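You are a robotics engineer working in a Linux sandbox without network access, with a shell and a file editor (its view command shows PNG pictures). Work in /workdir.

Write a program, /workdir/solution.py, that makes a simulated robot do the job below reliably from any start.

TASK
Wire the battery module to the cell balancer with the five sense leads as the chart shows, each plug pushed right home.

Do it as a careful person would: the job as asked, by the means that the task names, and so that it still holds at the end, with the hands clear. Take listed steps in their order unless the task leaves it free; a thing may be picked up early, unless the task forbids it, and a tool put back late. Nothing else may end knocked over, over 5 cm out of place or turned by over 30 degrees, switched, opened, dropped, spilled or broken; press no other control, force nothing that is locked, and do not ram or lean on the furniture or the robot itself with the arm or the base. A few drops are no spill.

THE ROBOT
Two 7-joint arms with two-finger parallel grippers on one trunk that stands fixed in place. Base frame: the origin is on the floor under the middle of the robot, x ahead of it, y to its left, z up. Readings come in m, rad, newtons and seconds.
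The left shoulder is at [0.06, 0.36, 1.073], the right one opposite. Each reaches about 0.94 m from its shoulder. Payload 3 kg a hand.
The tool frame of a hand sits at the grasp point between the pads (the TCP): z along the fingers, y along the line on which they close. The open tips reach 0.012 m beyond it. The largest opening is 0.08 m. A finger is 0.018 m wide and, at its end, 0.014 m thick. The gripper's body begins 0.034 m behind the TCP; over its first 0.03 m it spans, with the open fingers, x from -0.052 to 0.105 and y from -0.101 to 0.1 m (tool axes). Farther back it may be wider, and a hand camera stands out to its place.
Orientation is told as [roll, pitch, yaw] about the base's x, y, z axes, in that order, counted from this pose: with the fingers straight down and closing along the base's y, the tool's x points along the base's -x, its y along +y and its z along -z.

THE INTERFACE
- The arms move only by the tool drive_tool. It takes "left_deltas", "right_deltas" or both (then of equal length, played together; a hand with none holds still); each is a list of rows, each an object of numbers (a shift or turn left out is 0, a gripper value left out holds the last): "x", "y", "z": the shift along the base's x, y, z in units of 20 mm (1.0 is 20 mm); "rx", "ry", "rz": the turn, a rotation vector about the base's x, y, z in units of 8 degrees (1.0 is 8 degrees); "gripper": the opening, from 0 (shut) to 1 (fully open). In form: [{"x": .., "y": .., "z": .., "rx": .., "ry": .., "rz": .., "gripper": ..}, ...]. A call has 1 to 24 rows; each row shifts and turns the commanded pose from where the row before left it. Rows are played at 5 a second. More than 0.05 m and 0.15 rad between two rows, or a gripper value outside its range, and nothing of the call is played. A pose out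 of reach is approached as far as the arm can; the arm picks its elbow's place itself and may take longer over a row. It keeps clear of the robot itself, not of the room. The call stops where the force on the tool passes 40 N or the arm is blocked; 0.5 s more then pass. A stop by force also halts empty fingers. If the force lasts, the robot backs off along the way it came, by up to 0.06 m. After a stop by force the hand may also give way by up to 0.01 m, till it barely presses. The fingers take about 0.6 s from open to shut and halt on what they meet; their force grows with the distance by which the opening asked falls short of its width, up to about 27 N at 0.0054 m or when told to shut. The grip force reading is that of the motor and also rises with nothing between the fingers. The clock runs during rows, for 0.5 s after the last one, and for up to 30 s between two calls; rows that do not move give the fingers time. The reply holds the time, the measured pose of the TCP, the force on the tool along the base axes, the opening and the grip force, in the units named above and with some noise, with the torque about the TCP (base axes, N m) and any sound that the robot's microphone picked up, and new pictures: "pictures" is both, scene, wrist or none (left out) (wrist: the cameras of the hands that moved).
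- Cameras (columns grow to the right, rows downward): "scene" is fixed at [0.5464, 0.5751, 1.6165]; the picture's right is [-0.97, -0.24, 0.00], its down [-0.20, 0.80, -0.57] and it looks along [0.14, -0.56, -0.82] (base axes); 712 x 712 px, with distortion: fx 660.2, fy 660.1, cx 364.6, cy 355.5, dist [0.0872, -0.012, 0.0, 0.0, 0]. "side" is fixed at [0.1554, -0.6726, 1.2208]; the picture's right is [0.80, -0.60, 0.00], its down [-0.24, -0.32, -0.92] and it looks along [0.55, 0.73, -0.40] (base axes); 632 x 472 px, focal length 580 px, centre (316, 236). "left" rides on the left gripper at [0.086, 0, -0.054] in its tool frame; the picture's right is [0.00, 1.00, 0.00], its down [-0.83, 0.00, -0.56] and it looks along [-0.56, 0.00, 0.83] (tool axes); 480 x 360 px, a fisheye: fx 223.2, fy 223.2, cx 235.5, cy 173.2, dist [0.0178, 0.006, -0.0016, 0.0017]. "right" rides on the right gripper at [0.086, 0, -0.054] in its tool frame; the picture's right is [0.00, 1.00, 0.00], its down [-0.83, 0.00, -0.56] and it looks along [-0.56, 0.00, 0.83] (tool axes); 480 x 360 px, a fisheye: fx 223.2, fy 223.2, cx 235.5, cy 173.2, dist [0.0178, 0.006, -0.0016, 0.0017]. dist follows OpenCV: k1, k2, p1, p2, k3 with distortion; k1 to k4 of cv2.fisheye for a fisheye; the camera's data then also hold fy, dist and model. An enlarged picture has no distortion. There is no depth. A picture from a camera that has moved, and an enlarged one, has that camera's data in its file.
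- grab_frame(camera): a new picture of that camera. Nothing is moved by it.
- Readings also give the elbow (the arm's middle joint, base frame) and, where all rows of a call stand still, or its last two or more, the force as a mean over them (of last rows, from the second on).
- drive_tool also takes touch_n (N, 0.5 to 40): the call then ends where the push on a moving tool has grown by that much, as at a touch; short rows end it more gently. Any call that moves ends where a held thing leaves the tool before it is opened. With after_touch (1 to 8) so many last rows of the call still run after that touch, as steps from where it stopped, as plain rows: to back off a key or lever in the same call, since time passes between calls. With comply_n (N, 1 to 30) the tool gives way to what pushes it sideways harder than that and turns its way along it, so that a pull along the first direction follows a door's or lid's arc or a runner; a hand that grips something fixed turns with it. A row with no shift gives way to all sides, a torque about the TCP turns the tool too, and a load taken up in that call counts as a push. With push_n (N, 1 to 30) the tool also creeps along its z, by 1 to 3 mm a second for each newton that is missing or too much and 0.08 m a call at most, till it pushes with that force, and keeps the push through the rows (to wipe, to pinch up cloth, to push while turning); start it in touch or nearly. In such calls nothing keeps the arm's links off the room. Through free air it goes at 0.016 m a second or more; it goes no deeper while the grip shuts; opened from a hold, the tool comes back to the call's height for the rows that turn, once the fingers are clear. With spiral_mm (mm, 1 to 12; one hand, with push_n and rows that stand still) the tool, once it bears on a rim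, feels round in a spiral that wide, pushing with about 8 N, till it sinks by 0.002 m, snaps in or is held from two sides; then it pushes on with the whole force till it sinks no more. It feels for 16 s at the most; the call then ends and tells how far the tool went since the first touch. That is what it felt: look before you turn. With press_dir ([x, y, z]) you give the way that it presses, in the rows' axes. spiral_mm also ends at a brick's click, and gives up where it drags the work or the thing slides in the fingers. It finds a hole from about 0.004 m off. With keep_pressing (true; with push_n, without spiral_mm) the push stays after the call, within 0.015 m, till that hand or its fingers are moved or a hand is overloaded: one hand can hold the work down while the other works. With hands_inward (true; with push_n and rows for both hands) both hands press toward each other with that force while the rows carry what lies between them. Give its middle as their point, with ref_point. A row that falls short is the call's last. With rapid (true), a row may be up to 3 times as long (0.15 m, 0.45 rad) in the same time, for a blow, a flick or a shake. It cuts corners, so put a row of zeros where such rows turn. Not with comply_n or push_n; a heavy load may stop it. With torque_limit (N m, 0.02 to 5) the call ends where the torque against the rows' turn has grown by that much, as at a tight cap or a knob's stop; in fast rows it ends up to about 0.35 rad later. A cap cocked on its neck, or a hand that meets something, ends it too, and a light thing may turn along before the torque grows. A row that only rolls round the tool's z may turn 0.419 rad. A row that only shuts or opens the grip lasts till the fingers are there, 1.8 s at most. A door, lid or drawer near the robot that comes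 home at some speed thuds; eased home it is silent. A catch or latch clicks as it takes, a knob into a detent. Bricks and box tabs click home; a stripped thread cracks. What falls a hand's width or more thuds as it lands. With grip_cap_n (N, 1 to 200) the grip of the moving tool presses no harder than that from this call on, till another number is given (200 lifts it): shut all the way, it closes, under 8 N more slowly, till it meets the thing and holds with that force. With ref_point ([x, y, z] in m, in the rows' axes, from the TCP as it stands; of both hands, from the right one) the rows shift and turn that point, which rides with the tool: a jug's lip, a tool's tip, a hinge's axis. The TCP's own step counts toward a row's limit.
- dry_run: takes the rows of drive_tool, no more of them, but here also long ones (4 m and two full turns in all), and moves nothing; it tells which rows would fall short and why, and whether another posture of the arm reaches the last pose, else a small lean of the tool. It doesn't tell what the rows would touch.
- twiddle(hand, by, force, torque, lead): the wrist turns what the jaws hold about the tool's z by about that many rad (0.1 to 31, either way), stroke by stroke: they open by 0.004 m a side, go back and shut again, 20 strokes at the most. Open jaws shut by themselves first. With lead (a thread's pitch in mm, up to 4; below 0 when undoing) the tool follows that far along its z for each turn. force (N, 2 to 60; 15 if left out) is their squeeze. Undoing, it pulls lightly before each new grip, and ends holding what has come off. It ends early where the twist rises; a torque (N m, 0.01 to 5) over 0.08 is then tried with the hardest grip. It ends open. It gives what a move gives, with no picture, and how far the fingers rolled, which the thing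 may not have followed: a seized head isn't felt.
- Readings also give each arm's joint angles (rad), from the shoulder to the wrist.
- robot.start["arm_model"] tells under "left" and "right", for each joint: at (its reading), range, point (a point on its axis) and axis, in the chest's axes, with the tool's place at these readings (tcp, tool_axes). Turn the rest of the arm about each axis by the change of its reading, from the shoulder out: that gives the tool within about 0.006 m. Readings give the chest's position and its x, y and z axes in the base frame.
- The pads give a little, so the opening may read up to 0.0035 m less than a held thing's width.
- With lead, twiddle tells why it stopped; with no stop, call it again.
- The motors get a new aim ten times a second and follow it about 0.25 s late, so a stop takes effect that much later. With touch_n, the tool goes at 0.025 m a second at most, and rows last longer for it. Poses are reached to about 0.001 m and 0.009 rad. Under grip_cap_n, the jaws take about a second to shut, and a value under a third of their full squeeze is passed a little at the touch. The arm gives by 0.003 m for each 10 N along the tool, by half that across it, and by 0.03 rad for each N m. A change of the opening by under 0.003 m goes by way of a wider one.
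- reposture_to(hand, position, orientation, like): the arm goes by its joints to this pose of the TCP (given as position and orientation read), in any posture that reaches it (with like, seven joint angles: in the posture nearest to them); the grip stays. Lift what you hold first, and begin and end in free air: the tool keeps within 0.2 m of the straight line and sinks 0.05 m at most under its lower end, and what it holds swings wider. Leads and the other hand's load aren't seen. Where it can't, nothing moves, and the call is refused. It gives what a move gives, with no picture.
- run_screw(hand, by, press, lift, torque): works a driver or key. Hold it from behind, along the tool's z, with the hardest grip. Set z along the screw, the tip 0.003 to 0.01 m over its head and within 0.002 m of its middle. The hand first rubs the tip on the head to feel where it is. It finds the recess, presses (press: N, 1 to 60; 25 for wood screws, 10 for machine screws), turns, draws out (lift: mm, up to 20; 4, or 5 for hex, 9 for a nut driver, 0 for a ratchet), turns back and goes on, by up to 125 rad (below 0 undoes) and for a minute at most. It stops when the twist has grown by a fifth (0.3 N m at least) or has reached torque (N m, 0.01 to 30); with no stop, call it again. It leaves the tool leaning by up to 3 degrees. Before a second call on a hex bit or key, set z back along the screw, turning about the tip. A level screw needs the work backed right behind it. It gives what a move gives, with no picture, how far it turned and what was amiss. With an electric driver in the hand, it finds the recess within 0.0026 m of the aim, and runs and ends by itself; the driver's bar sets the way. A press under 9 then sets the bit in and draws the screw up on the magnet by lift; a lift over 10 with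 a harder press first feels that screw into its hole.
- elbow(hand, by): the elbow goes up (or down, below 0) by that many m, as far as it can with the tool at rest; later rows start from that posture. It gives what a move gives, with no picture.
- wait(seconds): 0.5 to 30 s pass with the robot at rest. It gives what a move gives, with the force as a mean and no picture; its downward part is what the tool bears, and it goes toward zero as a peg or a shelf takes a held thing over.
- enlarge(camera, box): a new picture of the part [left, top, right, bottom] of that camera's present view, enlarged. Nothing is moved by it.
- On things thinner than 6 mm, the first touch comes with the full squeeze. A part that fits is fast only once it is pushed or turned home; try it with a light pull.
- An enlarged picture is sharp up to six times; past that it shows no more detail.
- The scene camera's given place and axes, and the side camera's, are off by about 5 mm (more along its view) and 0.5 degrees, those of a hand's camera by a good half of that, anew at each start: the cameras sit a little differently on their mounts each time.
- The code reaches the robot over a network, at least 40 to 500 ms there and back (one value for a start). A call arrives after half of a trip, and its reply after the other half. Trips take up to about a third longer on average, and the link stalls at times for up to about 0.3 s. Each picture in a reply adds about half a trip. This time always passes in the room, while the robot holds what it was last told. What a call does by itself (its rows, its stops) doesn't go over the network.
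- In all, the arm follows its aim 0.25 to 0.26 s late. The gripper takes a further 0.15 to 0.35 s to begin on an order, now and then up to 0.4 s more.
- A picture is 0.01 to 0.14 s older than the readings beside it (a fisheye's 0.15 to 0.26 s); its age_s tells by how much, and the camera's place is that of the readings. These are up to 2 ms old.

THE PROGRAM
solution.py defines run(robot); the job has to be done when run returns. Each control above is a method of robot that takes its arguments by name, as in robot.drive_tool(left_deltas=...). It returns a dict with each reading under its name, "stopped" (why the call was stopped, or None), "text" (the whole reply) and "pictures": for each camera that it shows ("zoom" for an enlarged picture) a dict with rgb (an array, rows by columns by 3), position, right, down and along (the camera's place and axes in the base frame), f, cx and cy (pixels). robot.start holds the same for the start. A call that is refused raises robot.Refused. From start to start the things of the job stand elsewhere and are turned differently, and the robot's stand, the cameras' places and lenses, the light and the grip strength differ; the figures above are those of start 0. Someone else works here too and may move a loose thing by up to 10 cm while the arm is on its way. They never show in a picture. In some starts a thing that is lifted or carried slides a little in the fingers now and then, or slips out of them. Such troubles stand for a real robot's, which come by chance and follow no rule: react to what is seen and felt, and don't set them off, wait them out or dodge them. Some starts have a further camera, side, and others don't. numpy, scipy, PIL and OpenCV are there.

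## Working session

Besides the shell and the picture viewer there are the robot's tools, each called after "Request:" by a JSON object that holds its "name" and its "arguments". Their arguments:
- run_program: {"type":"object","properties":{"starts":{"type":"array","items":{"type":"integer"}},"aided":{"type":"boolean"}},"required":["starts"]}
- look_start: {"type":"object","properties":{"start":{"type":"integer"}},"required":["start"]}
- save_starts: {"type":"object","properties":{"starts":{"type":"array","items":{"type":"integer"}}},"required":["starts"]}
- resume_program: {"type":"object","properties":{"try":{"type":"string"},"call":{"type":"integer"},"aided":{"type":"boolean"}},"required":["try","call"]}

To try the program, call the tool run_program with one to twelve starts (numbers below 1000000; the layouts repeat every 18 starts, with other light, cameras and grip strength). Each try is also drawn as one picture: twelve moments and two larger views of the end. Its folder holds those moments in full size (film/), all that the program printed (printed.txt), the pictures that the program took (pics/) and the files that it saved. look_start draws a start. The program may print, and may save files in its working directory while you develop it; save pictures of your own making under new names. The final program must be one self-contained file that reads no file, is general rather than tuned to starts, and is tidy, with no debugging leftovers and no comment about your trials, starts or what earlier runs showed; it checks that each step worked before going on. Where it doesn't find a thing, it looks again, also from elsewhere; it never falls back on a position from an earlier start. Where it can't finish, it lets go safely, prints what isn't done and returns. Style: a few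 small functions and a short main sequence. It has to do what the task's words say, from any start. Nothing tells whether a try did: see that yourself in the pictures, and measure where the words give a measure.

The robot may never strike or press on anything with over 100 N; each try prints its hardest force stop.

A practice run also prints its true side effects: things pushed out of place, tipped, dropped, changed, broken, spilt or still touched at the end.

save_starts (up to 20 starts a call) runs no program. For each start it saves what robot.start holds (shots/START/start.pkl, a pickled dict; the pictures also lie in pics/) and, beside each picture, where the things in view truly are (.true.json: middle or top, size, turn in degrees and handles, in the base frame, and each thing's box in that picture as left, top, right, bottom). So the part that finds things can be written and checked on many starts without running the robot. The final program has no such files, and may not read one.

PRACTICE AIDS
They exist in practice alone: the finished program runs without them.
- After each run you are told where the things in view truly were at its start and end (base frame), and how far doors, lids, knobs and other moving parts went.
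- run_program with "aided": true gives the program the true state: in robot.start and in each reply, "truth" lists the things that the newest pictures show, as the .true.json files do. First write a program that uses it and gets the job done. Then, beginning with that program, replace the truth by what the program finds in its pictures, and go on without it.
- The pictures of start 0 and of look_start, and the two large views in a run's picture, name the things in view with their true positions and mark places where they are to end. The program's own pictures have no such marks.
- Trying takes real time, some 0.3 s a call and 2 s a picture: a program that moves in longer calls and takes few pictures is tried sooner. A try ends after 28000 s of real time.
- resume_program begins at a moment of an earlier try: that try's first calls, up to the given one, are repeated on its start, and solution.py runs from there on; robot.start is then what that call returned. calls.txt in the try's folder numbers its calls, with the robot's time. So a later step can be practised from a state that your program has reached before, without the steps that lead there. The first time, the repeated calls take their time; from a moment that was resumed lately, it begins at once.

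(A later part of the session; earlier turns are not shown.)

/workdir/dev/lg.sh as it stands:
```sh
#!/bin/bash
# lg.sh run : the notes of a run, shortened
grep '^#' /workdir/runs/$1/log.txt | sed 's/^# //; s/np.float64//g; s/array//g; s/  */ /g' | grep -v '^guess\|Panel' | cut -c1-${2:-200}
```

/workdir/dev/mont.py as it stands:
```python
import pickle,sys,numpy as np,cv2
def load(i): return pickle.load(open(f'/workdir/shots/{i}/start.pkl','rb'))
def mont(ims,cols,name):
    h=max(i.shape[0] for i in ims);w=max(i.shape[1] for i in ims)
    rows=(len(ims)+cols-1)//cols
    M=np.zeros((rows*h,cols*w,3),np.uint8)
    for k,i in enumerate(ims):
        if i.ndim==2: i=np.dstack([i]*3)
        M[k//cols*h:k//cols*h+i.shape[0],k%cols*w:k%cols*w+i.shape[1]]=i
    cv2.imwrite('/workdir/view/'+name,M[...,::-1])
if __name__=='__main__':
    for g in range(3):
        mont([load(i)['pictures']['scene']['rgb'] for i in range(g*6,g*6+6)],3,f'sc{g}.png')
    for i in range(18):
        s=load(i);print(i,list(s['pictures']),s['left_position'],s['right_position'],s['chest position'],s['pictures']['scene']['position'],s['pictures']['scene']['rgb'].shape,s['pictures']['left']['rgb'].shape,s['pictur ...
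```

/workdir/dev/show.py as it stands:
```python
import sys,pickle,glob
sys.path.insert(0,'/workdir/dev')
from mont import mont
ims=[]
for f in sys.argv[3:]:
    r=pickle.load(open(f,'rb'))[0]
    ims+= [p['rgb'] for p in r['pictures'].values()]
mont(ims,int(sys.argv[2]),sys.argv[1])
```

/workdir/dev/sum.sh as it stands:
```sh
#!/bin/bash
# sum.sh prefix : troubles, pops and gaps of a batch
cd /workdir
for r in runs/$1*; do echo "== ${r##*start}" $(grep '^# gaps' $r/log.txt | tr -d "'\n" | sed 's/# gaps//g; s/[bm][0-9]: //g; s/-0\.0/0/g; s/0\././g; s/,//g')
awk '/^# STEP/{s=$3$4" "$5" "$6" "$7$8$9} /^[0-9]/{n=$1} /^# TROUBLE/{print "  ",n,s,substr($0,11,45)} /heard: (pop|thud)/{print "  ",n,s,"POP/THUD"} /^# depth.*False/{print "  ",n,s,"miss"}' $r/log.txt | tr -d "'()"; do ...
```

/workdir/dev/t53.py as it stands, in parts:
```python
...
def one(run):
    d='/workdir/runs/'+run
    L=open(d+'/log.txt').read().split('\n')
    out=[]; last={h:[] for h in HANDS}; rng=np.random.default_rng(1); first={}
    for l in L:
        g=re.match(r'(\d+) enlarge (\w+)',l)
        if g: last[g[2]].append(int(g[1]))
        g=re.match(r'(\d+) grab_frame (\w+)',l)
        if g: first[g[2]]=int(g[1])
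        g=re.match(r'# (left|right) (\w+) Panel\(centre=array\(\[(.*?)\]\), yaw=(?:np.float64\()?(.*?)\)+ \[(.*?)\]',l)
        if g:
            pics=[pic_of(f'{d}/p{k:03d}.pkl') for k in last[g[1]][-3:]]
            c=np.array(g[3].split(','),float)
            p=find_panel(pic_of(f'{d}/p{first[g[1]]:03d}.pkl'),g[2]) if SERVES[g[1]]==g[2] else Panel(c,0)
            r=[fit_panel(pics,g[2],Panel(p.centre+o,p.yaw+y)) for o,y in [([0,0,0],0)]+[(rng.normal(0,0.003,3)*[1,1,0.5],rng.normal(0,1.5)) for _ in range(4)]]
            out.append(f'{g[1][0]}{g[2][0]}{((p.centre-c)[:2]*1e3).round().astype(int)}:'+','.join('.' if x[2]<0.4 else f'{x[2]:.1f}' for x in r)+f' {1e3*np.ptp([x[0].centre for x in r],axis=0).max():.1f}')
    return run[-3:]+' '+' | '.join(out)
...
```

```bash
cd /workdir && for r in "363 381" "417 446" "672 690"; do set -- $r; awk -v a=$1 -v b=$2 '/^[0-9]/{n=$1} n>=a && n<=b' runs/026_start351/log.txt | sed 's/np.float64//g; s/array//g; s/  */ /g; s/ q \[[^]]*\]//; s/the right tool went since the first touch/went/; s/; the commanded.*//' | grep -v '^# fit' | cut -c1-210; echo; done
```

```text
363 enlarge right [147, 157, 316, 326]
# held seen [0. 1.5 0. ] -1.0 true []
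364 820.4 drive r 7 [0.7285, 0.0532, 0.8012] [0.2, -18.6, 0.3] F [-0.2, 0.5, -0.4] w 0.0135
365 829.6 drive r 2 [0.7517, 0.0551, 0.802] [-0.3, -16.7, 0.1] F [-4.0, -0.8, 0.3] w 0.0135 went: [0.0129, 0.0013, 0.0014] stopped in row 2 (right hand): it sank and bears again, or is held from two sides
366 831.0 drive r 1 [0.7519, 0.055, 0.802] [-0.3, -16.7, 0.1] F [-4.1, -0.7, -0.5] w 0.0135
367 831.8 drive r 1 [0.7537, 0.0553, 0.8006] [-0.1, -17.9, -0.2] F [-3.4, -2.0, -0.5] w 0.0136
368 833.1 drive r 1 [0.7538, 0.0552, 0.8006] [-0.2, -17.9, 0.3] F [-2.6, -1.6, 0.7] w 0.0132
369 850.2 drive r 2 [0.7541, 0.0552, 0.8007] [0.5, -17.8, -0.2] F [-10.4, -6.2, 3.3] w 0.0132 went: [0.0003, -0.0001, 0.0]
370 852.4 drive r 8 [0.7546, 0.0556, 0.8007] [-0.7, -17.8, -0.1] F [-16.6, -7.4, 4.3] w 0.0132
371 853.3 drive r 1 [0.7307, 0.0546, 0.7985] [0.4, -18.0, 0.1] F [0.2, -0.2, 0.0] w 0.0132
# depth [-22.8208 0.055 -2.6784 0.0667 -0.9636] False
372 856.8 drive r 14 [0.6323, 0.0589, 0.84] [0.1, 12.1, 0.1] F [-0.4, 0.1, -0.2] w 0.0132
373 enlarge right [148, 157, 316, 326]
# held seen [ 0. 1.4 -0.7] -0.5 true []
374 859.0 drive r 7 [0.7224, 0.0564, 0.8036] [0.3, -18.5, -0.1] F [-0.2, -0.6, -0.7] w 0.0132
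375 867.3 drive r 2 [0.7545, 0.0549, 0.8012] [-0.2, -16.9, 0.3] F [-2.2, -1.4, -1.1] w 0.0132 went: [0.0112, -0.0024, -0.0021] stopped in row 2 (right hand): it sank and bears again, or is held from two sides
376 868.6 drive r 1 [0.7547, 0.0549, 0.8013] [-0.3, -16.8, 0.3] F [-4.4, 0.3, 0.0] w 0.0136
377 869.5 drive r 1 [0.7558, 0.0552, 0.8012] [-0.4, -17.7, 0.3] F [-4.8, -1.6, 0.7] w 0.0137
378 870.8 drive r 1 [0.7562, 0.0552, 0.8011] [0.0, -17.7, 0.1] F [-2.1, -1.5, 0.3] w 0.0132
379 887.9 drive r 2 [0.7569, 0.0548, 0.8014] [0.8, -17.7, 0.0] F [-10.7, -4.0, 2.9] w 0.0132 went: [0.0004, -0.0002, 0.0]
380 890.1 drive r 8 [0.7572, 0.0552, 0.8013] [-0.4, -17.8, 0.2] F [-15.3, -3.6, 4.1] w 0.0132
381 891.1 drive r 1 [0.731, 0.056, 0.7995] [0.2, -18.0, 0.0] F [-0.5, 0.5, 0.3] w 0.0132
# depth [-22.6117 1.4047 -2.4213 -0.101 -0.4865] False

417 enlarge right [148, 157, 316, 326]
# held seen [-0. 1.6 1.3] -8.1 true []
418 960.8 drive r 8 [0.7237, 0.0563, 0.7992] [-0.3, -26.1, 0.3] F [-0.3, 0.4, 0.2] w 0.0133
419 965.4 drive r 2 [0.7474, 0.0553, 0.8002] [-1.4, -23.7, 0.0] F [-1.5, -0.8, 0.8] w 0.0133 went: [0.007, 0.0004, 0.0016] stopped in row 2 (right hand): it sank and bears again, or is held from two sides
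420 966.8 drive r 1 [0.7474, 0.0554, 0.8005] [-1.4, -23.7, 0.0] F [-1.3, -0.7, 0.2] w 0.0138
421 967.6 drive r 1 [0.7491, 0.0554, 0.8007] [0.0, -18.2, 0.0] F [-1.6, -1.4, 1.3] w 0.014
422 969.0 drive r 1 [0.7492, 0.0555, 0.8007] [-0.1, -18.1, -0.1] F [-3.4, -2.7, 1.8] w 0.013
423 986.0 drive r 2 [0.75, 0.0535, 0.801] [0.8, -17.2, 1.8] F [-7.5, 4.1, 6.7] w 0.013 went: [0.0011, -0.002, 0.0001]
424 988.3 drive r 8 [0.7508, 0.0537, 0.8004] [0.2, -16.8, 2.2] F [-17.0, 3.5, 7.0] w 0.013 heard: snap
# depth [-1.5176 -0.6914 1.1745 2.0551 -9.2123] True
425 990.3 drive r 1 [0.7505, 0.0538, 0.8004] [0.2, -16.8, 2.1] F [-0.9, -0.2, -0.8] w 0.0241
426 991.4 drive r 2 [0.7571, 0.0478, 0.8463] [-0.3, -16.7, 1.8] F [-0.3, -0.3, -1.2] w 0.0241
427 996.9 drive r 24 [0.6531, -0.0236, 0.9651] [0.0, -0.1, -89.8] F [-0.6, 0.6, -0.2] w 0.0241
428 999.6 drive r 10 [0.7405, -0.0245, 0.966] [0.0, -0.1, -89.7] F [0.0, -0.6, -0.2] w 0.0241
429 enlarge right [206, 1, 287, 215]
# gaps {'b0': 2.0, 'b1': -0.0, 'b2': 0.0, 'b3': 1.6, 'b4': -0.0}
430 1003.4 drive r 8 [0.5953, -0.0848, 0.969] [0.0, -0.3, -89.7] F [-0.5, 0.0, 0.2] w 0.0241
431 1007.0 drive l 15 [0.7417, 0.2749, 0.9677] [0.0, -0.2, 89.7] F [-0.3, -0.2, 1.0] w 0.0219
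432 enlarge left [191, 9, 258, 208]
# gaps {'m0': -0.0, 'm1': 0.4, 'm2': 0.0, 'm3': -0.1, 'm4': 0.1}
433 1012.0 drive l 10 [0.5947, 0.4153, 0.9698] [0.0, 0.0, 89.6] F [0.3, -1.0, 0.3] w 0.0219
434 1015.7 drive r 15 [0.7511, 0.0571, 0.832] [0.0, -18.4, 0.4] F [0.3, 0.0, 0.0] w 0.0241
435 1017.5 drive r 2 [0.7516, 0.0572, 0.8036] [0.0, -18.5, 0.3] F [-1.0, -0.3, 0.8] w 0.0241
436 1018.8 drive r 1 [0.7511, 0.056, 0.803] [-0.2, -18.4, 0.1] F [-2.0, -3.4, 2.2] w 0.0134
437 1021.0 drive r 8 [0.7518, 0.0563, 0.8029] [-0.4, -17.9, -0.1] F [-16.9, -8.0, 4.4] w 0.0134
438 1023.5 drive r 1 [0.7515, 0.0562, 0.803] [-0.4, -17.9, -0.1] F [0.6, 0.2, -0.3] w 0.0247
439 1024.7 drive r 2 [0.7567, 0.0562, 0.854] [0.4, -18.2, 0.1] F [-0.7, 1.2, 0.0] w 0.0247
# PRESSED ('balancer', 0) True
440 1028.2 drive r 14 [0.7515, -0.063, 0.8299] [-0.1, -18.2, 0.2] F [-1.4, -0.2, 0.6] w 0.0247
441 1030.1 drive r 1 [0.7517, -0.0634, 0.8006] [-0.1, -18.2, 0.2] F [0.1, 0.2, -0.4] w 0.0247
442 1031.3 drive r 1 [0.752, -0.0648, 0.8004] [-0.2, -18.2, 0.0] F [-1.0, -2.7, 1.2] w 0.0114
443 1033.5 drive r 8 [0.7543, -0.0645, 0.8004] [-0.3, -17.8, 0.0] F [-17.6, -5.8, 6.2] w 0.0114
444 1035.2 drive r 1 [0.7548, -0.0651, 0.8] [-0.3, -17.8, 0.0] F [-0.3, 0.0, -0.6] w 0.0222
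445 1036.2 drive r 2 [0.7599, -0.0644, 0.848] [0.1, -17.7, -0.1] F [0.4, -0.3, -0.3] w 0.0222
# PRESSED ('balancer', 3) True
446 1039.9 drive r 15 [0.7408, -0.0238, 0.9669] [0.1, -0.5, -89.7] F [0.6, -1.0, 0.0] w 0.0222

672 enlarge right [148, 157, 316, 326]
# held seen [0. 1.2 1.6] -0.0 true []
673 1597.0 drive r 7 [0.7267, 0.0549, 0.799] [0.0, -18.0, 0.0] F [0.6, 0.1, 0.0] w 0.0113
674 1601.3 drive r 2 [0.7477, 0.0554, 0.7998] [-0.5, -16.3, -0.3] F [2.8, 0.0, -0.7] w 0.0113 went: [0.0061, 0.0003, 0.0011] stopped in row 2 (right hand): it sank and bears again, or is held from two sides
675 1602.6 drive r 1 [0.7477, 0.0554, 0.8] [-0.5, -16.2, -0.3] F [0.3, 0.3, 1.3] w 0.0117
676 1603.5 drive r 1 [0.7479, 0.0554, 0.8007] [0.0, -17.9, -0.1] F [-3.9, -1.4, 0.2] w 0.0117
677 1604.8 drive r 1 [0.7479, 0.0552, 0.8009] [0.0, -17.9, 0.3] F [-0.2, -2.0, -0.1] w 0.0113
678 1621.9 drive r 2 [0.7498, 0.0544, 0.802] [-1.8, -16.8, 1.9] F [-6.4, 1.7, 0.0] w 0.0113 went: [0.0018, -0.0008, 0.0011]
679 1624.1 drive r 8 [0.7501, 0.0544, 0.8022] [-1.6, -16.4, 1.9] F [-15.7, -0.7, 2.3] w 0.0113
680 1625.0 drive r 1 [0.7255, 0.0528, 0.8035] [-0.1, -17.0, 1.5] F [0.0, -0.8, -0.4] w 0.0113
# depth [-28.2142 -1.9956 3.8366 1.2843 -0.9831] False
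681 1628.3 drive r 13 [0.6334, 0.0549, 0.8401] [0.0, 12.1, 0.0] F [-0.2, -0.2, 0.2] w 0.0113
682 enlarge right [148, 157, 316, 326]
# held seen [0. 1.5 1.2] -3.8 true []
683 1630.8 drive r 8 [0.7249, 0.0528, 0.7987] [0.1, -21.6, 0.0] F [-0.1, 0.7, 0.1] w 0.0113
684 1636.6 drive r 2 [0.749, 0.0553, 0.8008] [-0.4, -19.1, -0.4] F [-1.3, -0.4, -0.5] w 0.0113 went: [0.0066, 0.0005, 0.0015] stopped in row 2 (right hand): it sank and bears again, or is held from two sides
685 1637.9 drive r 1 [0.7492, 0.0554, 0.8008] [-0.4, -19.0, -0.3] F [-4.3, -2.5, 0.4] w 0.0116
686 1638.8 drive r 1 [0.7511, 0.0551, 0.8009] [0.1, -18.0, -0.1] F [-4.1, -1.9, 0.7] w 0.0117
687 1640.1 drive r 1 [0.7511, 0.055, 0.8009] [0.0, -17.9, 0.3] F [-2.9, -2.3, -0.2] w 0.0113
688 1657.2 drive r 2 [0.7513, 0.0549, 0.8009] [0.8, -18.0, -0.1] F [-10.3, -3.8, 4.3] w 0.0113 went: [0.0002, -0.0001, -0.0001]
689 1659.4 drive r 8 [0.752, 0.0554, 0.8011] [-0.5, -17.7, 0.1] F [-17.6, -6.0, 3.9] w 0.0113
690 1660.4 drive r 1 [0.7272, 0.0533, 0.7989] [0.2, -17.9, -0.1] F [-0.1, 0.3, 0.8] w 0.0113
# depth [-25.8271 -1.1935 -0.807 -0.2335 -3.8861] False
```

```bash
cd /workdir && R=runs/026_start351 && python3 - <<'E'
import pickle,cv2,numpy as np
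ims=[]
for n in (429,447):
    r=pickle.load(open(f'runs/026_start351/p{n}.pkl','rb'))[0]
    im=r['pictures']['zoom']['rgb']; print(im.shape); ims.append(np.rot90(im))
h=min(i.shape[1] for i in ims)
out=np.vstack([i[:,:h] for i in ims]); out=cv2.resize(out,None,fx=1000/out.shape[1],fy=1000/out.shape[1],interpolation=cv2.INTER_CUBIC)
cv2.imwrite('view/a.png',out[...,::-1])
E
grep -n 'Panel' $R/log.txt | sed 's/np.float64//g; s/array//g; s/  */ /g' | cut -c1-300; grep -n '^# depth' $R/log.txt | head -10;  grep '^# STEP' $R/log.txt | head -16
```

```text
(480, 480, 3)
(480, 480, 3)
17:# left module Panel(centre=([0.7733, 0.2752, 0.7902]), yaw=(0.12268527764496785)) [-0.2427 0.6205 4.4195 -3.8824 1.1888 2.2417] 1
18:# right balancer Panel(centre=([ 0.774 , -0.0239, 0.7896]), yaw=(0.17181328568901047)) [ 0.8225 1.8842 3.0616 -1.0872 -0.936 -0.3527] 1
141:# depth [-0.1125  0.3625  0.2446  0.1778 -1.9378] True
165:# depth [ 0.4201 -0.2884 -0.0223  0.0829 -1.1582] True
196:# depth [-3.1471  1.205   2.0655 -0.7196 -2.5248] True
226:# depth [ 0.3615  0.4621 -0.0986  0.0293 -1.1712] True
250:# depth [ 1.6177 -0.1378 -0.2407  0.208  -1.6089] True
278:# depth [ 6.1097 -0.3356  1.1181 -0.2612 -6.1009] True
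301:# depth [-1.2065  0.4058  0.8999  0.0001 -2.0718] True
324:# depth [ 0.2436 -0.1964  0.3953  0.2468 -1.3051] True
348:# depth [-2.0207  0.5048  1.3095  0.067  -1.5745] True
392:# depth [-18.5866  -0.5003  -1.1261  -0.233    7.745 ] False
# STEP ('module', 4) shift left (15, -42, 0.004)
# STEP ('balancer', 2) shift right (118, 26, 0.004)
# STEP ('balancer', 4) shift right (0, 0, 0.004)
# STEP ('module', 2) shift left (0, 0, 0.004)
# STEP ('balancer', 2) shift right (52, 18, -0.004)
# STEP ('module', 3) plug_in left (0, 18.0, -0.005)
# STEP ('module', 2) plug_in left (0, 18.0, -0.005)
# STEP ('balancer', 2) plug_in right (28, 18.0, -0.005)
# STEP ('module', 4) plug_in left (0, 18.0, -0.005)
# STEP ('module', 1) plug_in left (0, 18.0, -0.005)
# STEP ('module', 0) plug_in left (0, 18.0, -0.005)
# STEP ('balancer', 1) plug_in right (0, 18.0, -0.005)
# STEP ('balancer', 3) plug_in right (0, 18.0, -0.005)
# STEP ('balancer', 4) plug_in right (0, 18.0, -0.005)
# STEP ('balancer', 0) plug_in right (28, 18.0, -0.005)
# STEP ('balancer', 0) plug_in right (28, 18.0, -0.005)
```

View /workdir/view/a.png

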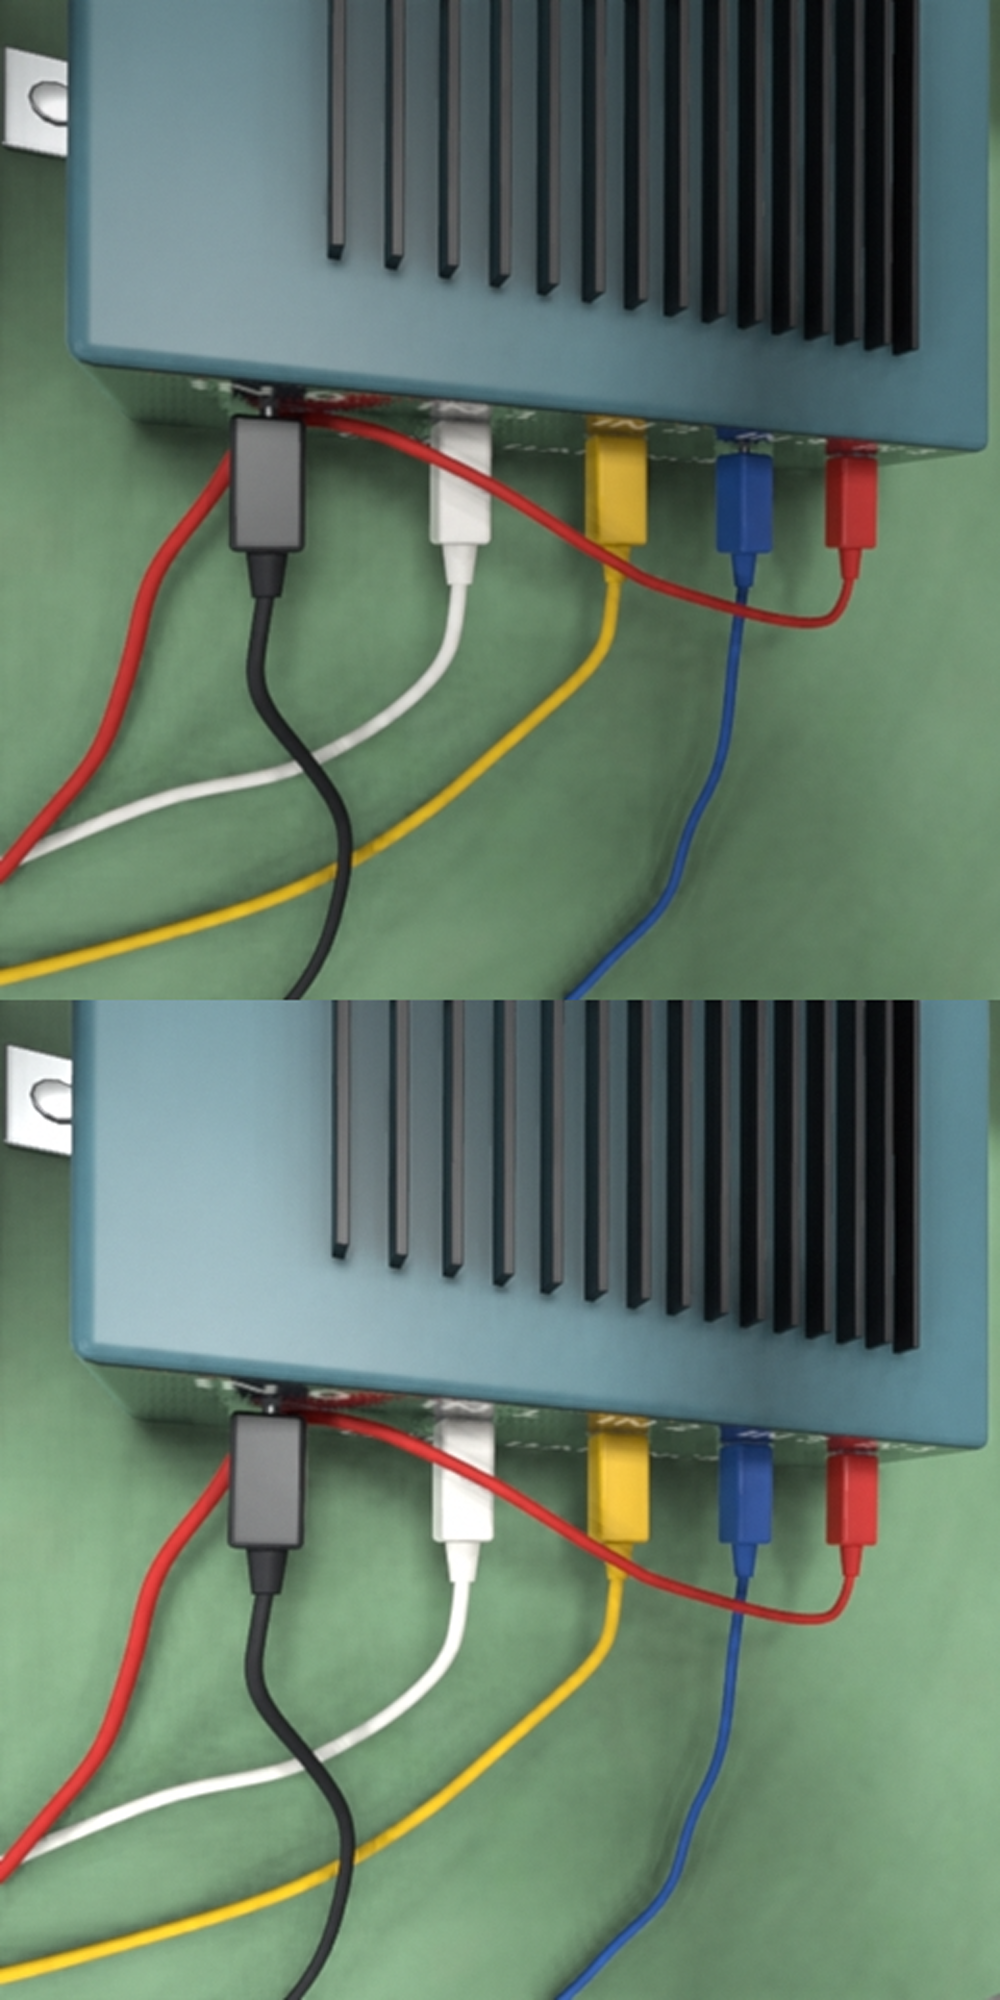

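```bash
cd /workdir && R=runs/026_start351 && ls $R/p2[5-7]*.pkl $R/p31*.pkl $R/p32*.pkl | tr '\n' ' '; grep -n 'grab_frame right' $R/log.txt | awk '{print $1}' | cut -d: -f2 | tr '\n' ' ' | cut -c1-300; python3 dev/show.py a.png 2 $R/p274.pkl $R/p281.pkl $R/p320.pkl $R/p392.pkl 2>&1 | tail -1
```

```text
runs/026_start351/p253.pkl runs/026_start351/p254.pkl runs/026_start351/p256.pkl runs/026_start351/p258.pkl runs/026_start351/p265.pkl runs/026_start351/p271.pkl runs/026_start351/p272.pkl runs/026_start351/p274.pkl runs/026_start351/p276.pkl runs/026_start351/p319.pkl runs/026_start351/p320.pkl runs/026_start351/p322.pkl runs/026_start351/p324.pkl 3 18 34 43 58 62 79 95 113 131 135 139 157 161 181 198 220 237 254 272 281 320 335 352 390 406 490 506 522 544 562 600 617 621 643 661 699 715 736 752 770 808 824 845 849 853 875 879 883 905 909 913 934 938 942 961 965 969 990 994 998 1017 1021 1025 1046 1050 1054 1073 1077 1081 1102 1106 1110 1133 
```

```bash
cd /workdir && R=runs/026_start351 && python3 dev/show.py a.png 2 $R/p254.pkl $R/p272.pkl $R/p281.pkl $R/p320.pkl $R/p661.pkl $R/p824.pkl
```

```text
(no output)
```

View /workdir/view/a.png

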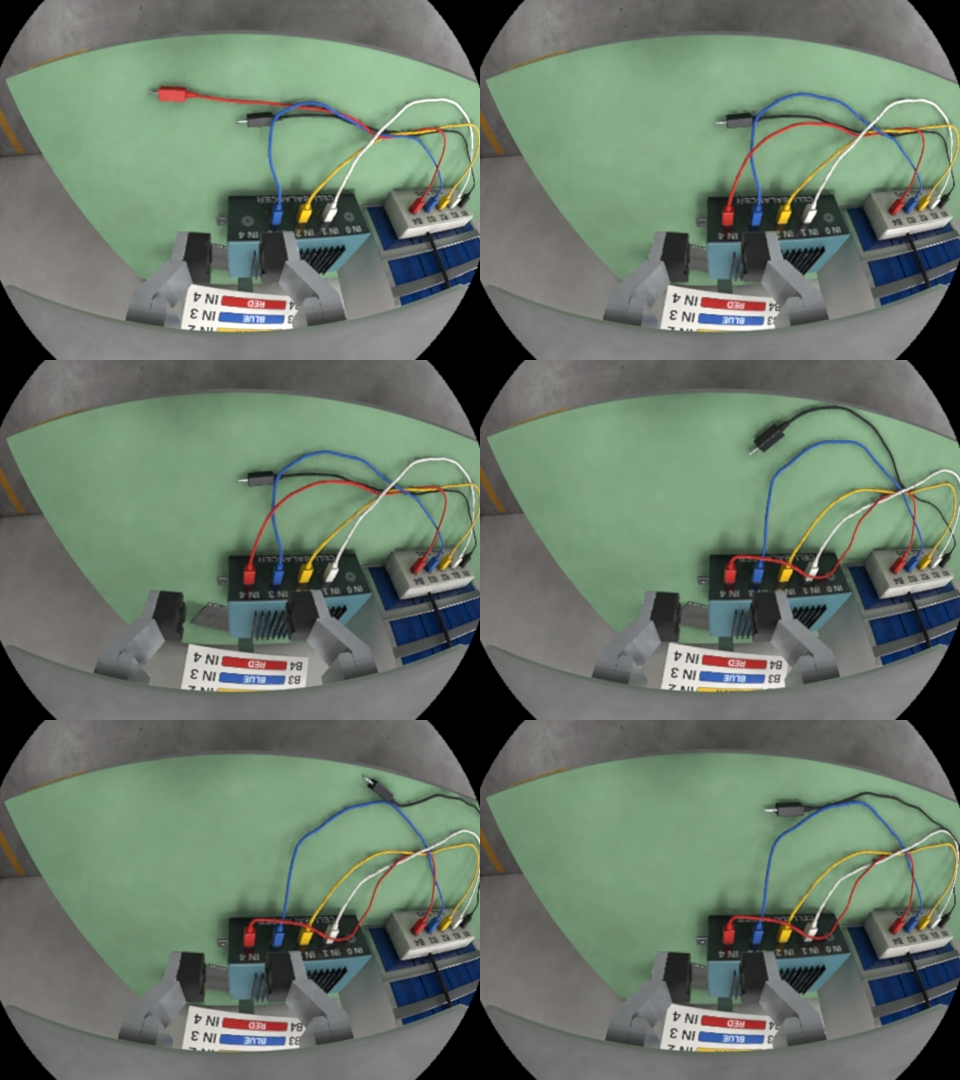

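```bash
cd /workdir && dev/lg.sh 026_start351 220 | grep '^ends\|^STEP\|^TROUBLE' | head -40; R=runs/026_start351; python3 dev/show.py a.png 2 $R/p135.pkl $R/p161.pkl $R/p220.pkl $R/p237.pkl
```

```text
ends m0(132,86,89)0 b0(139,-150,-83)0 m1(166,168,89)0 b1(174,-72,-90)0 m2(65,201,91)15 b2(50,-38,-89)ch m3(151,55,73)0 b3(112,-175,-86)0 m4(96,122,97)ch b4(25,-113,-81)0
STEP ('module', 4) shift left (15, -42, 0.004)
ends m0(132,86,87)0 b0(139,-151,-82)0 m1(166,168,89)0 b1(174,-72,-90)0 m2(65,201,91)15 b2(49,-38,-91)ch m3(150,55,74)0 b3(112,-175,-86)0 m4(125,145,95)0 b4(28,-81,-83)ch
STEP ('balancer', 2) shift right (118, 26, 0.004)
TROUBLE there is no room for the hand at the plug
ends m0(132,87,89)0 b0(139,-150,-83)0 m1(166,169,90)0 b1(174,-72,-90)0 m2(65,201,91)15 b2(49,-38,-92)ch m3(150,55,74)0 b3(112,-175,-86)0 m4(125,145,95)0 b4(28,-81,-82)ch
STEP ('balancer', 4) shift right (0, 0, 0.004)
ends m0(132,87,88)0 b0(140,-145,101)0/0.02 m1(166,168,90)0 b1(173,-72,-90)0 m2(65,201,91)ch b2(64,-22,-60)ch m3(150,55,74)0 b3(112,-175,-86)0 m4(125,145,96)0 b4(163,-86,-92)0
STEP ('module', 2) shift left (0, 0, 0.004)
ends m0(132,87,87)0 b0(139,-151,-87)0/0.06 m1(166,168,90)0 b1(174,-72,-91)0 m2(123,255,95)0 b2(80,23,-76)ch m3(151,55,77)0 b3(112,-175,-86)0 m4(125,145,95)0/0.18 b4(163,-85,-94)0
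STEP ('balancer', 2) shift right (52, 18, -0.004)
ends m0(132,87,87)0 b0(139,-150,-86)0/0.08 m1(166,168,90)0 b1(174,-73,-87)0 m2(123,253,92)0 b2(147,28,-107)15 m3(151,55,75)0 b3(112,-175,-86)0 m4(122,147,89)0/0.06 b4(163,-85,-94)0
STEP ('module', 3) plug_in left (0, 18.0, -0.005)
ends m0(132,87,86)0 b0(139,-150,-85)0/0.08 m1(166,168,89)0 b1(174,-73,-87)0 m2(123,253,92)0 b2(145,27,-108)15 b3(112,-172,-86)0 m4(122,147,88)0/0.07 b4(163,-85,-94)0
STEP ('module', 2) plug_in left (0, 18.0, -0.005)
ends m0(132,86,87)0 b0(140,-152,-85)0/0.03 m1(166,168,89)0 b1(174,-73,-87)0 b2(158,26,-114)28 b3(113,-172,-87)0 m4(120,148,95)0/0.18 b4(163,-85,-94)0
STEP ('balancer', 2) plug_in right (28, 18.0, -0.005)
ends m0(132,86,87)0 b0(139,-151,-85)0 m1(166,168,89)0 b1(174,-73,-87)0 b3(112,-172,-86)0 m4(121,148,90)0 b4(163,-85,-93)0
STEP ('module', 4) plug_in left (0, 18.0, -0.005)
ends m0(132,86,87)0 b0(139,-151,-86)0/0.08 m1(166,168,89)0 b1(174,-73,-87)0 b3(112,-172,-86)0 b4(173,-86,-97)0
STEP ('module', 1) plug_in left (0, 18.0, -0.005)
ends m0(132,86,88)0 b0(139,-151,-86)0/0.08 b1(173,-73,-92)0 b3(112,-172,-86)0 b4(173,-86,-97)0
STEP ('module', 0) plug_in left (0, 18.0, -0.005)
ends b0(139,-151,-86)0/0.07 b1(173,-73,-92)0 b3(112,-172,-86)0 b4(173,-86,-97)0
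STEP ('balancer', 1) plug_in right (0, 18.0, -0.005)
ends b0(139,-151,-87)0/0.06 b3(112,-172,-86)0 b4(173,-86,-97)0
STEP ('balancer', 3) plug_in right (0, 18.0, -0.005)
ends b0(140,-150,-81)28/0.11 b4(173,-86,-97)0
STEP ('balancer', 4) plug_in right (0, 18.0, -0.005)
ends b0(140,-151,-81)28/0.08
STEP ('balancer', 0) plug_in right (28, 18.0, -0.005)
TROUBLE a lead lies over the plug
ends b0(140,-150,-83)28/0.08
STEP ('balancer', 0) plug_in right (28, 18.0, -0.005)
TROUBLE the plug did not go home
ends b0(190,-126,-43)0
STEP ('balancer', 0) plug_in right (0, 18.0, -0.005)
TROUBLE the plug is not in the fingers as it should be
ends b0(142,-6,23)15
STEP ('balancer', 0) shift right (15, 18.0, -0.005)
```

View /workdir/view/a.png

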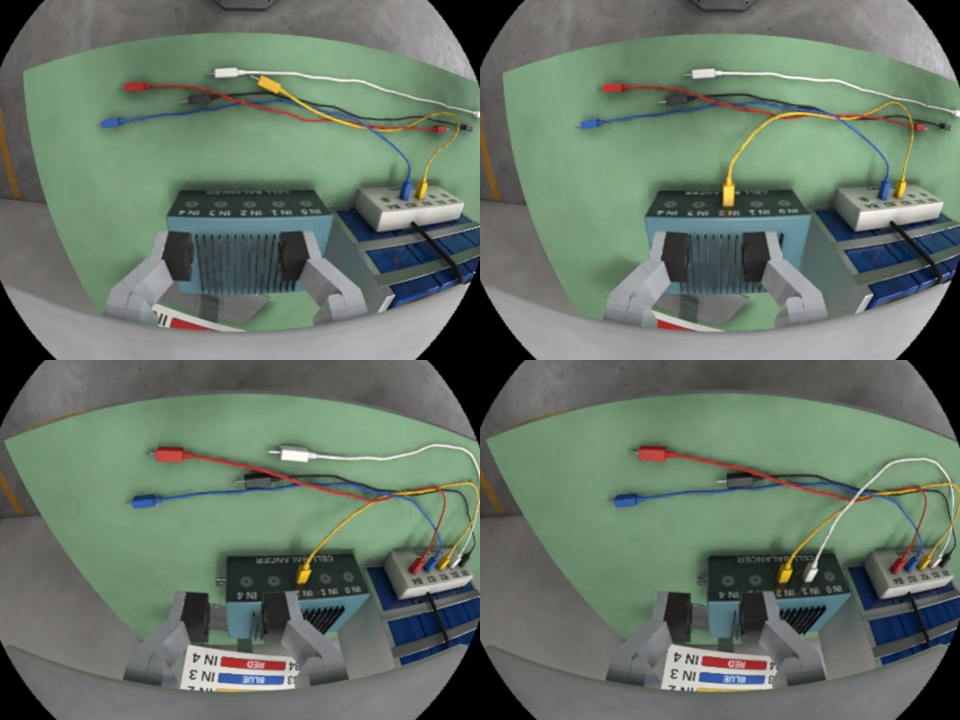

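```bash
cd /workdir && dev/sum.sh 026_start348; dev/lg.sh 026_start348 200 | grep '^ends\|^STEP\|^TROUBLE\|^depth\|^gaps\|^PRESS' | tail -42 | cut -c1-150; grep -l 'False$' runs/02[0-6]*/log.txt | while read f; do echo $f $(grep -c '^# depth.*False' $f); done
```

```text
== 348 {.2 .6 -.1 -.1 .2} {-.1 .2 .0 13.2} {.1 .2 -.1 2.6 0} {.1 .2 0 13.4 -.1} {.2 .1 0 -.2 .0} {0 .1 .0 .1} {.0 .4 0 -.3 .0} {.0 .1 0 .4 -.1}
   312 module,0 plug_in left -28,18.0,-0.005 the left hand did not reach its place stoppe
   313 module,0 plug_in left -28,18.0,-0.005 POP/THUD
   347 module,4 plug_in left 15,18.0,-0.005 POP/THUD
   347 module,4 plug_in left 15,18.0,-0.005 the left hand did not reach its place stoppe
   427 module,3 plug_in left 0,18.0,-0.005 miss
   437 module,3 plug_in left 0,18.0,-0.005 miss
   441 module,3 plug_in left 0,18.0,-0.005 the plug did not go home
   454 module,3 plug_in left -15,18.0,-0.005 the plug is not in the fingers as it should b
STEP ('module', 4) plug_in left (0, 18.0, -0.005)
depth [-0.1955 -0.4454 -0.0723 0.091 -1.4601] True
ends m0(65,-161,55)-28/0.12 m1(131,137,80)0 m2(178,135,98)0
STEP ('module', 2) plug_in left (0, 18.0, -0.005)
depth [ 0.292 0.1538 0.0469 -0.123 -2.0144] True
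ends m0(64,-160,53)-28/0.13 m1(131,136,80)0
STEP ('module', 1) plug_in left (0, 18.0, -0.005)
depth [ 0.6286 -0.0451 -0.3405 -0.0804 -2.2043] True
ends m0(64,-160,54)-28/0.14
STEP ('module', 0) plug_in left (-28, 18.0, -0.005)
TROUBLE the left hand did not reach its place (stopped in row 13 (left hand): the force on the tool passed its limit at 46 N (the readings are from af
gaps {'b0': 0.2, 'b1': 0.6, 'b2': -0.1, 'b3': -0.1, 'b4': 0.2}
gaps {'m1': -0.1, 'm2': 0.2, 'm3': 0.0, 'm4': 13.2}
PRESSED ('module', 4) False
ends m0(104,-63,61)-28/0.17 m4(81,29,-20)15
STEP ('module', 4) plug_in left (15, 18.0, -0.005)
depth [-0.3607 -0.0456 0.0036 0.2217 -1.0594] True
TROUBLE the left hand did not reach its place (stopped in row 21 (left hand): the force on the tool passed its limit at 50 N (the readings are from af
ends m0(115,-73,69)-28/0.08
STEP ('module', 0) plug_in left (-28, 18.0, -0.005)
depth [ 3.3585 -0.3452 -0.7852 0.2197 -2.3009] True
gaps {'b0': 0.1, 'b1': 0.2, 'b2': -0.1, 'b3': 2.6, 'b4': -0.0}
gaps {'m0': 0.1, 'm1': 0.2, 'm2': -0.0, 'm3': 13.4, 'm4': -0.1}
PRESSED ('balancer', 3) True
PRESSED ('module', 3) False
gaps {'b0': 0.2, 'b1': 0.1, 'b2': -0.0, 'b3': -0.2, 'b4': 0.0}
gaps {'m0': -0.0, 'm1': 0.1, 'm2': 0.0, 'm4': 0.1}
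ends m3(147,48,124)ch
STEP ('module', 3) shift left (0, 0, 0.004)
ends m3(174,75,125)0
STEP ('module', 3) plug_in left (0, 18.0, -0.005)
depth [-15.9917 1.155 -0.2382 0.0362 -2.0335] False
depth [-21.0244 -0.0489 9.3161 0.0356 9.2201] False
TROUBLE the plug did not go home
ends m3(129,77,56)-15
STEP ('module', 3) plug_in left (-15, 18.0, -0.005)
TROUBLE the plug is not in the fingers as it should be
ends m3(141,51,70)-28
STEP ('module', 3) plug_in left (-28, 18.0, -0.005)
depth [-3.2183 -0.3452 2.558 0.0108 -0.8296] True
gaps {'b0': 0.0, 'b1': 0.4, 'b2': -0.0, 'b3': -0.3, 'b4': 0.0}
gaps {'m0': 0.0, 'm1': 0.1, 'm2': -0.0, 'm3': 0.4, 'm4': -0.1}
runs/021_start216/log.txt 2
runs/021_start257/log.txt 1
runs/023_start315/log.txt 0
runs/024_start330/log.txt 0
runs/025_start336/log.txt 2
runs/026_start348/log.txt 2
runs/026_start351/log.txt 12
```

```bash
cd /workdir && R=runs/026_start348; awk '/^[0-9]/{n=$1} n>=419 && n<=437' $R/log.txt | sed 's/np.float64//g; s/array//g; s/  */ /g; s/ q \[[^]]*\]//; s/the left tool went since the first touch/went/; s/; the commanded.*//' | grep -v '^# fit' | cut -c1-190; ls $R/p4[0-4]*.pkl | tr '\n' ' '; for r in 021_start216 021_start257 025_start336; do dev/sum.sh $r; done
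```

```text
419 enlarge left [157, 165, 313, 321]
# held seen [ 0. 0.8 -5.6] -1.9 true []
420 936.3 drive l 7 [0.7255, 0.2857, 0.8093] [-0.2, -19.9, -0.3] F [1.0, -0.5, 0.8] w 0.0127 stops so far: 2, the hardest at 50 N
421 943.1 drive l 2 [0.7607, 0.2859, 0.8111] [0.2, -17.8, 0.2] F [-0.1, -0.2, -0.4] w 0.0128 went: [0.0141, 0.0002, 0.0017] stops so far: 2, the hardest at 50 N stopped in row 2 (left hand):
422 944.4 drive l 1 [0.7607, 0.2859, 0.8111] [0.2, -17.8, 0.2] F [-0.9, 0.0, -0.6] w 0.0138 stops so far: 2, the hardest at 50 N
423 945.5 drive l 1 [0.7608, 0.2852, 0.8059] [0.2, -17.8, 0.2] F [-0.3, 0.5, -0.1] w 0.0139 stops so far: 3, the hardest at 50 N stopped in row 1 (left hand): the force on the tool passed it
424 946.8 drive l 1 [0.7608, 0.2852, 0.8058] [0.2, -17.8, 0.2] F [-0.5, 0.6, 0.8] w 0.0132 stops so far: 3, the hardest at 50 N
425 964.1 drive l 2 [0.7606, 0.2869, 0.8063] [1.6, -17.8, -0.3] F [-2.9, 0.3, -3.6] w 0.0132 went: [0.0, 0.0019, 0.0005] stops so far: 3, the hardest at 50 N
426 966.4 drive l 8 [0.7609, 0.2861, 0.8064] [0.5, -17.9, -0.1] F [-14.3, 0.8, -0.6] w 0.0132 stops so far: 3, the hardest at 50 N
427 967.4 drive l 2 [0.736, 0.2861, 0.8085] [-0.1, -17.9, 0.1] F [-0.8, -0.1, 0.7] w 0.0132 stops so far: 3, the hardest at 50 N
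# depth [-15.9917 1.155 -0.2382 0.0362 -2.0335] False
428 970.7 drive l 13 [0.6322, 0.285, 0.8418] [0.0, 12.2, 0.2] F [-0.3, 0.5, -0.3] w 0.0132 stops so far: 3, the hardest at 50 N
429 enlarge left [157, 165, 313, 321]
# held seen [ 0. 0.8 -5.2] 29.6 true []
430 972.8 drive l 6 [0.7281, 0.285, 0.7971] [-0.1, -9.1, 0.3] F [1.3, -0.3, -1.1] w 0.0132 stops so far: 3, the hardest at 50 N
431 992.1 drive l 2 [0.752, 0.2883, 0.8023] [3.8, -9.1, -0.1] F [-7.5, 2.5, -2.7] w 0.0132 went: [-0.0001, 0.003, 0.0053] stops so far: 3, the hardest at 50 N
432 993.5 drive l 1 [0.7521, 0.2883, 0.8024] [3.7, -9.3, -0.3] F [-8.4, 2.5, -2.9] w 0.0135 stops so far: 3, the hardest at 50 N
433 994.6 drive l 2 [0.7516, 0.2838, 0.8059] [0.2, -17.8, -0.4] F [0.4, 0.1, -0.6] w 0.0135 stops so far: 3, the hardest at 50 N
434 996.0 drive l 1 [0.7515, 0.2838, 0.8057] [0.2, -17.8, 0.0] F [-0.4, 0.3, 0.2] w 0.0129 stops so far: 3, the hardest at 50 N
435 1014.0 drive l 2 [0.7607, 0.2864, 0.8063] [1.2, -17.8, -0.4] F [-5.8, 1.6, -3.7] w 0.0128 went: [0.0, 0.0029, 0.0004] stops so far: 3, the hardest at 50 N
436 1016.3 drive l 8 [0.7607, 0.2862, 0.8064] [0.5, -17.8, -0.1] F [-14.8, 2.1, 0.2] w 0.0128 stops so far: 3, the hardest at 50 N
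437 1017.3 drive l 2 [0.7361, 0.2849, 0.8082] [-0.1, -18.2, 0.1] F [1.3, 0.0, 0.0] w 0.0128 stops so far: 3, the hardest at 50 N
# depth [-21.0244 -0.0489 9.3161 0.0356 9.2201] False
runs/026_start348/p408.pkl runs/026_start348/p409.pkl runs/026_start348/p411.pkl runs/026_start348/p413.pkl runs/026_start348/p419.pkl runs/026_start348/p429.pkl runs/026_start348/p445.pkl runs/026_start348/p446.pkl runs/026_start348/p448.pkl == 216 {-.1 .1 .2 .0 0} {-.9 .1 .0 0 .0}
   186 balancer,0 plug_in right 0,18.0,-0.005 miss
   191 balancer,0 plug_in right 0,18.0,-0.005 miss
   195 balancer,0 plug_in right 0,18.0,-0.005 the plug did not go home
== 257 {-.3 .3 .2 .0} {-.1 .0 .6 .5} {14.3 .7 .1 0 0} {1.2 .1 0 -.1 .3} {.8 .4 0 .0} {-.7 0 .3 .1 .6} {-.6 .6 .1 0 .0} {-.7 .2 .1 0 .5}
   324 module,4 haul left 0,18.0,-0.005 POP/THUD
   343 balancer,4 plug_in right 0,18.0,-0.005 a lead lies over the plug
   380 balancer,4 plug_in right 15,18.0,-0.005 the right hand did not reach its place stopp
   383 balancer,4 plug_in right 15,18.0,-0.005 the right hand did not reach its place stopp
   386 balancer,4 plug_in right -15,18.0,-0.005 POP/THUD
   400 balancer,4 plug_in right -15,18.0,-0.005 miss
== 336 {11.5 11.0 11.0 11.0 11.0} {-.5 .0 0 .2 .2} {-.1 .3 .1 0 .3} {-.4 0 .0 1.8 .1} {-.1 .7 .1 0 .2} {-.2 0 .0 .0 .2}
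   109 balancer,2 plug_in right 0,18.0,-0.005 the plug is not in the fingers as it should b
   268 balancer,2 plug_in right 28,18.0,-0.005 a lead lies over the plug
   286 balancer,0 shift right -15,-32,0.011 a lead lies over the plug
   316 balancer,0 plug_in left 15,18.0,-0.005 miss
   326 balancer,0 plug_in left 15,18.0,-0.005 miss
   331 balancer,0 plug_in left 15,18.0,-0.005 the plug did not go home
   390 balancer,2 plug_in right 28,18.0,-0.005 the right hand did not reach its place stopp
   438 balancer,2 plug_in right 28,18.0,-0.005 POP/THUD
```

```bash
cd /workdir && ls runs/025_start336/p3[0-4]*.pkl runs/021_start216/p1[7-9]*.pkl runs/021_start216/p20*.pkl | sed 's/runs.//' | tr '\n' ' '; awk '/^[0-9]/{n=$1} n>=307 && n<=327' runs/025_start336/log.txt | sed 's/np.float64//g; s/array//g; s/  */ /g; s/ q \[[^]]*\]//; s/the left tool went since the first touch/went/; s/; the commanded.*//' | grep -v '^# fit' | cut -c1-150
```

```text
021_start216/p171.pkl 021_start216/p172.pkl 021_start216/p174.pkl 021_start216/p176.pkl 021_start216/p183.pkl 021_start216/p188.pkl 021_start216/p199.pkl 021_start216/p200.pkl 021_start216/p202.pkl 021_start216/p204.pkl 025_start336/p301.pkl 025_start336/p308.pkl 025_start336/p318.pkl 025_start336/p337.pkl 025_start336/p338.pkl 025_start336/p341.pkl 025_start336/p342.pkl 025_start336/p345.pkl 025_start336/p346.pkl 025_start336/p349.pkl 307 691.0 drive l 15 [0.633, 0.1055, 0.8417] [-0.3, 12.1, -0.1] F [1.5, -3.3, -1.4] w 0.0105
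308 enlarge left [153, 167, 314, 328]
# held seen [ 0. 0.3 -1.4] 9.5 true []
309 693.4 drive l 6 [0.7251, 0.1043, 0.8061] [0.2, -9.0, -0.3] F [0.7, -0.5, -0.3] w 0.0104
310 701.6 drive l 2 [0.7605, 0.107, 0.8104] [0.0, -5.0, -1.4] F [-4.8, 0.0, 1.5] w 0.0105 went: [0.0177, 0.003, 0.0047] stopped in row 2 (left hand): 
311 703.1 drive l 1 [0.7606, 0.1071, 0.8103] [0.0, -4.9, -1.5] F [-4.2, 0.6, 1.5] w 0.0116
312 704.8 drive l 2 [0.7589, 0.1048, 0.8027] [0.0, -18.0, 0.1] F [-3.2, 0.8, 0.8] w 0.0119
313 706.2 drive l 1 [0.7589, 0.1045, 0.8027] [0.0, -18.0, -0.1] F [-4.3, -0.6, 0.9] w 0.011
314 723.4 drive l 2 [0.7593, 0.1034, 0.8026] [0.3, -17.8, 0.0] F [-9.4, 1.5, 2.2] w 0.011 went: [0.0003, -0.0009, -0.0003]
315 725.8 drive l 8 [0.7598, 0.1036, 0.8026] [0.3, -17.5, -0.2] F [-18.0, 1.9, 3.7] w 0.011
316 727.0 drive l 2 [0.7362, 0.1053, 0.8016] [0.1, -18.2, -0.1] F [-0.3, 0.3, -0.8] w 0.011
# depth [-18.7392 0.5215 -3.2804 -0.1781 9.2201] False
317 730.8 drive l 15 [0.6308, 0.1027, 0.8417] [0.0, 12.3, 0.5] F [1.5, -2.3, -1.0] w 0.0107
318 enlarge left [152, 167, 313, 328]
# held seen [ 0. 0.5 -0.7] 5.3 true []
319 733.4 drive l 7 [0.7243, 0.102, 0.8049] [0.1, -12.6, 0.4] F [0.5, 0.1, 0.0] w 0.0107
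320 754.0 drive l 2 [0.7604, 0.0999, 0.8099] [-0.1, -12.3, 0.2] F [-8.7, 2.7, 0.9] w 0.0106 went: [0.0002, -0.002, 0.0055]
321 755.5 drive l 1 [0.7605, 0.0999, 0.8098] [0.2, -12.4, 0.0] F [-8.0, 2.5, 0.7] w 0.0113
322 757.2 drive l 1 [0.7604, 0.1021, 0.8039] [0.0, -18.3, -0.1] F [-10.9, -0.9, 2.2] w 0.0117
323 758.7 drive l 1 [0.7604, 0.1017, 0.8039] [0.0, -18.1, -0.1] F [-10.9, -1.5, 2.3] w 0.0111
324 775.7 drive l 2 [0.7601, 0.1014, 0.8041] [0.4, -18.2, -0.1] F [-7.4, 2.4, 0.7] w 0.011 went: [-0.0003, -0.0002, 0.0003]
325 778.0 drive l 8 [0.7608, 0.1016, 0.8041] [0.5, -18.0, -0.3] F [-15.7, 3.0, 3.5] w 0.0106
326 779.2 drive l 2 [0.7359, 0.1015, 0.8044] [0.0, -18.2, 0.3] F [0.4, -0.7, 0.1] w 0.011
# depth [-18.0838 -3.0772 0.1569 0.205 5.4722] False
327 785.4 drive l 24 [0.5945, 0.0017, 0.791] [0.2, -18.0, -94.9] F [0.3, 1.3, 0.4] w 0.011
```

```bash
cd /workdir && python3 dev/show.py a.png 2 runs/025_start336/p308.pkl runs/025_start336/p318.pkl runs/021_start216/p183.pkl runs/021_start216/p188.pkl; awk '/^[0-9]/{n=$1} n>=182 && n<=191' runs/021_start216/log.txt | sed 's/np.float64//g; s/array//g; s/  */ /g; s/ q \[[^]]*\]//; s/the right tool went since the first touch/went/; s/; the commanded.*//' | grep -v '^# fit' | cut -c1-150
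```

```text
182 319.7 drive r 13 [0.6335, -0.0414, 0.8391] [0.3, 12.1, 0.1] F [0.2, -0.1, -0.3] w 0.0108
183 enlarge right [144, 160, 306, 322]
# held seen [0. 1.5 1.3] -8.1 true []
184 322.0 drive r 7 [0.7232, -0.0445, 0.7998] [0.1, -25.9, 0.1] F [0.4, -0.2, 0.3] w 0.0108
185 326.3 drive r 2 [0.7413, -0.045, 0.8019] [-0.9, -24.0, 0.0] F [-1.0, 0.1, -1.0] w 0.0108 went: [0.0057, 0.0003, 0.0015] stopped in row 2 (right ha
186 327.3 drive r 1 [0.7114, -0.0447, 0.8003] [0.1, -24.0, -0.4] F [0.2, 0.1, -0.2] w 0.0108
# depth [-40.6818 0.4681 1.0371 -0.5211 -1.993 ] False
187 329.4 drive r 7 [0.6342, -0.0433, 0.8395] [0.1, 12.0, 0.2] F [1.0, 0.2, 0.3] w 0.0108
188 enlarge right [144, 160, 306, 322]
# held seen [ 0. 1.7 -0.3] -9.1 true []
189 331.6 drive r 7 [0.7244, -0.045, 0.8018] [0.1, -25.8, -0.1] F [0.4, -0.1, 0.2] w 0.0108
190 335.6 drive r 2 [0.7411, -0.0447, 0.8013] [-0.4, -24.6, -0.3] F [-1.5, -0.9, 1.1] w 0.0108 went: [0.0051, 0.0003, 0.0009] stopped in row 2 (right 
191 336.4 drive r 1 [0.7109, -0.0466, 0.8018] [0.3, -24.8, -0.5] F [-0.7, -0.3, -0.9] w 0.0108
# depth [-40.9647 -1.2313 0.4693 -0.5621 -1.1907] False
```

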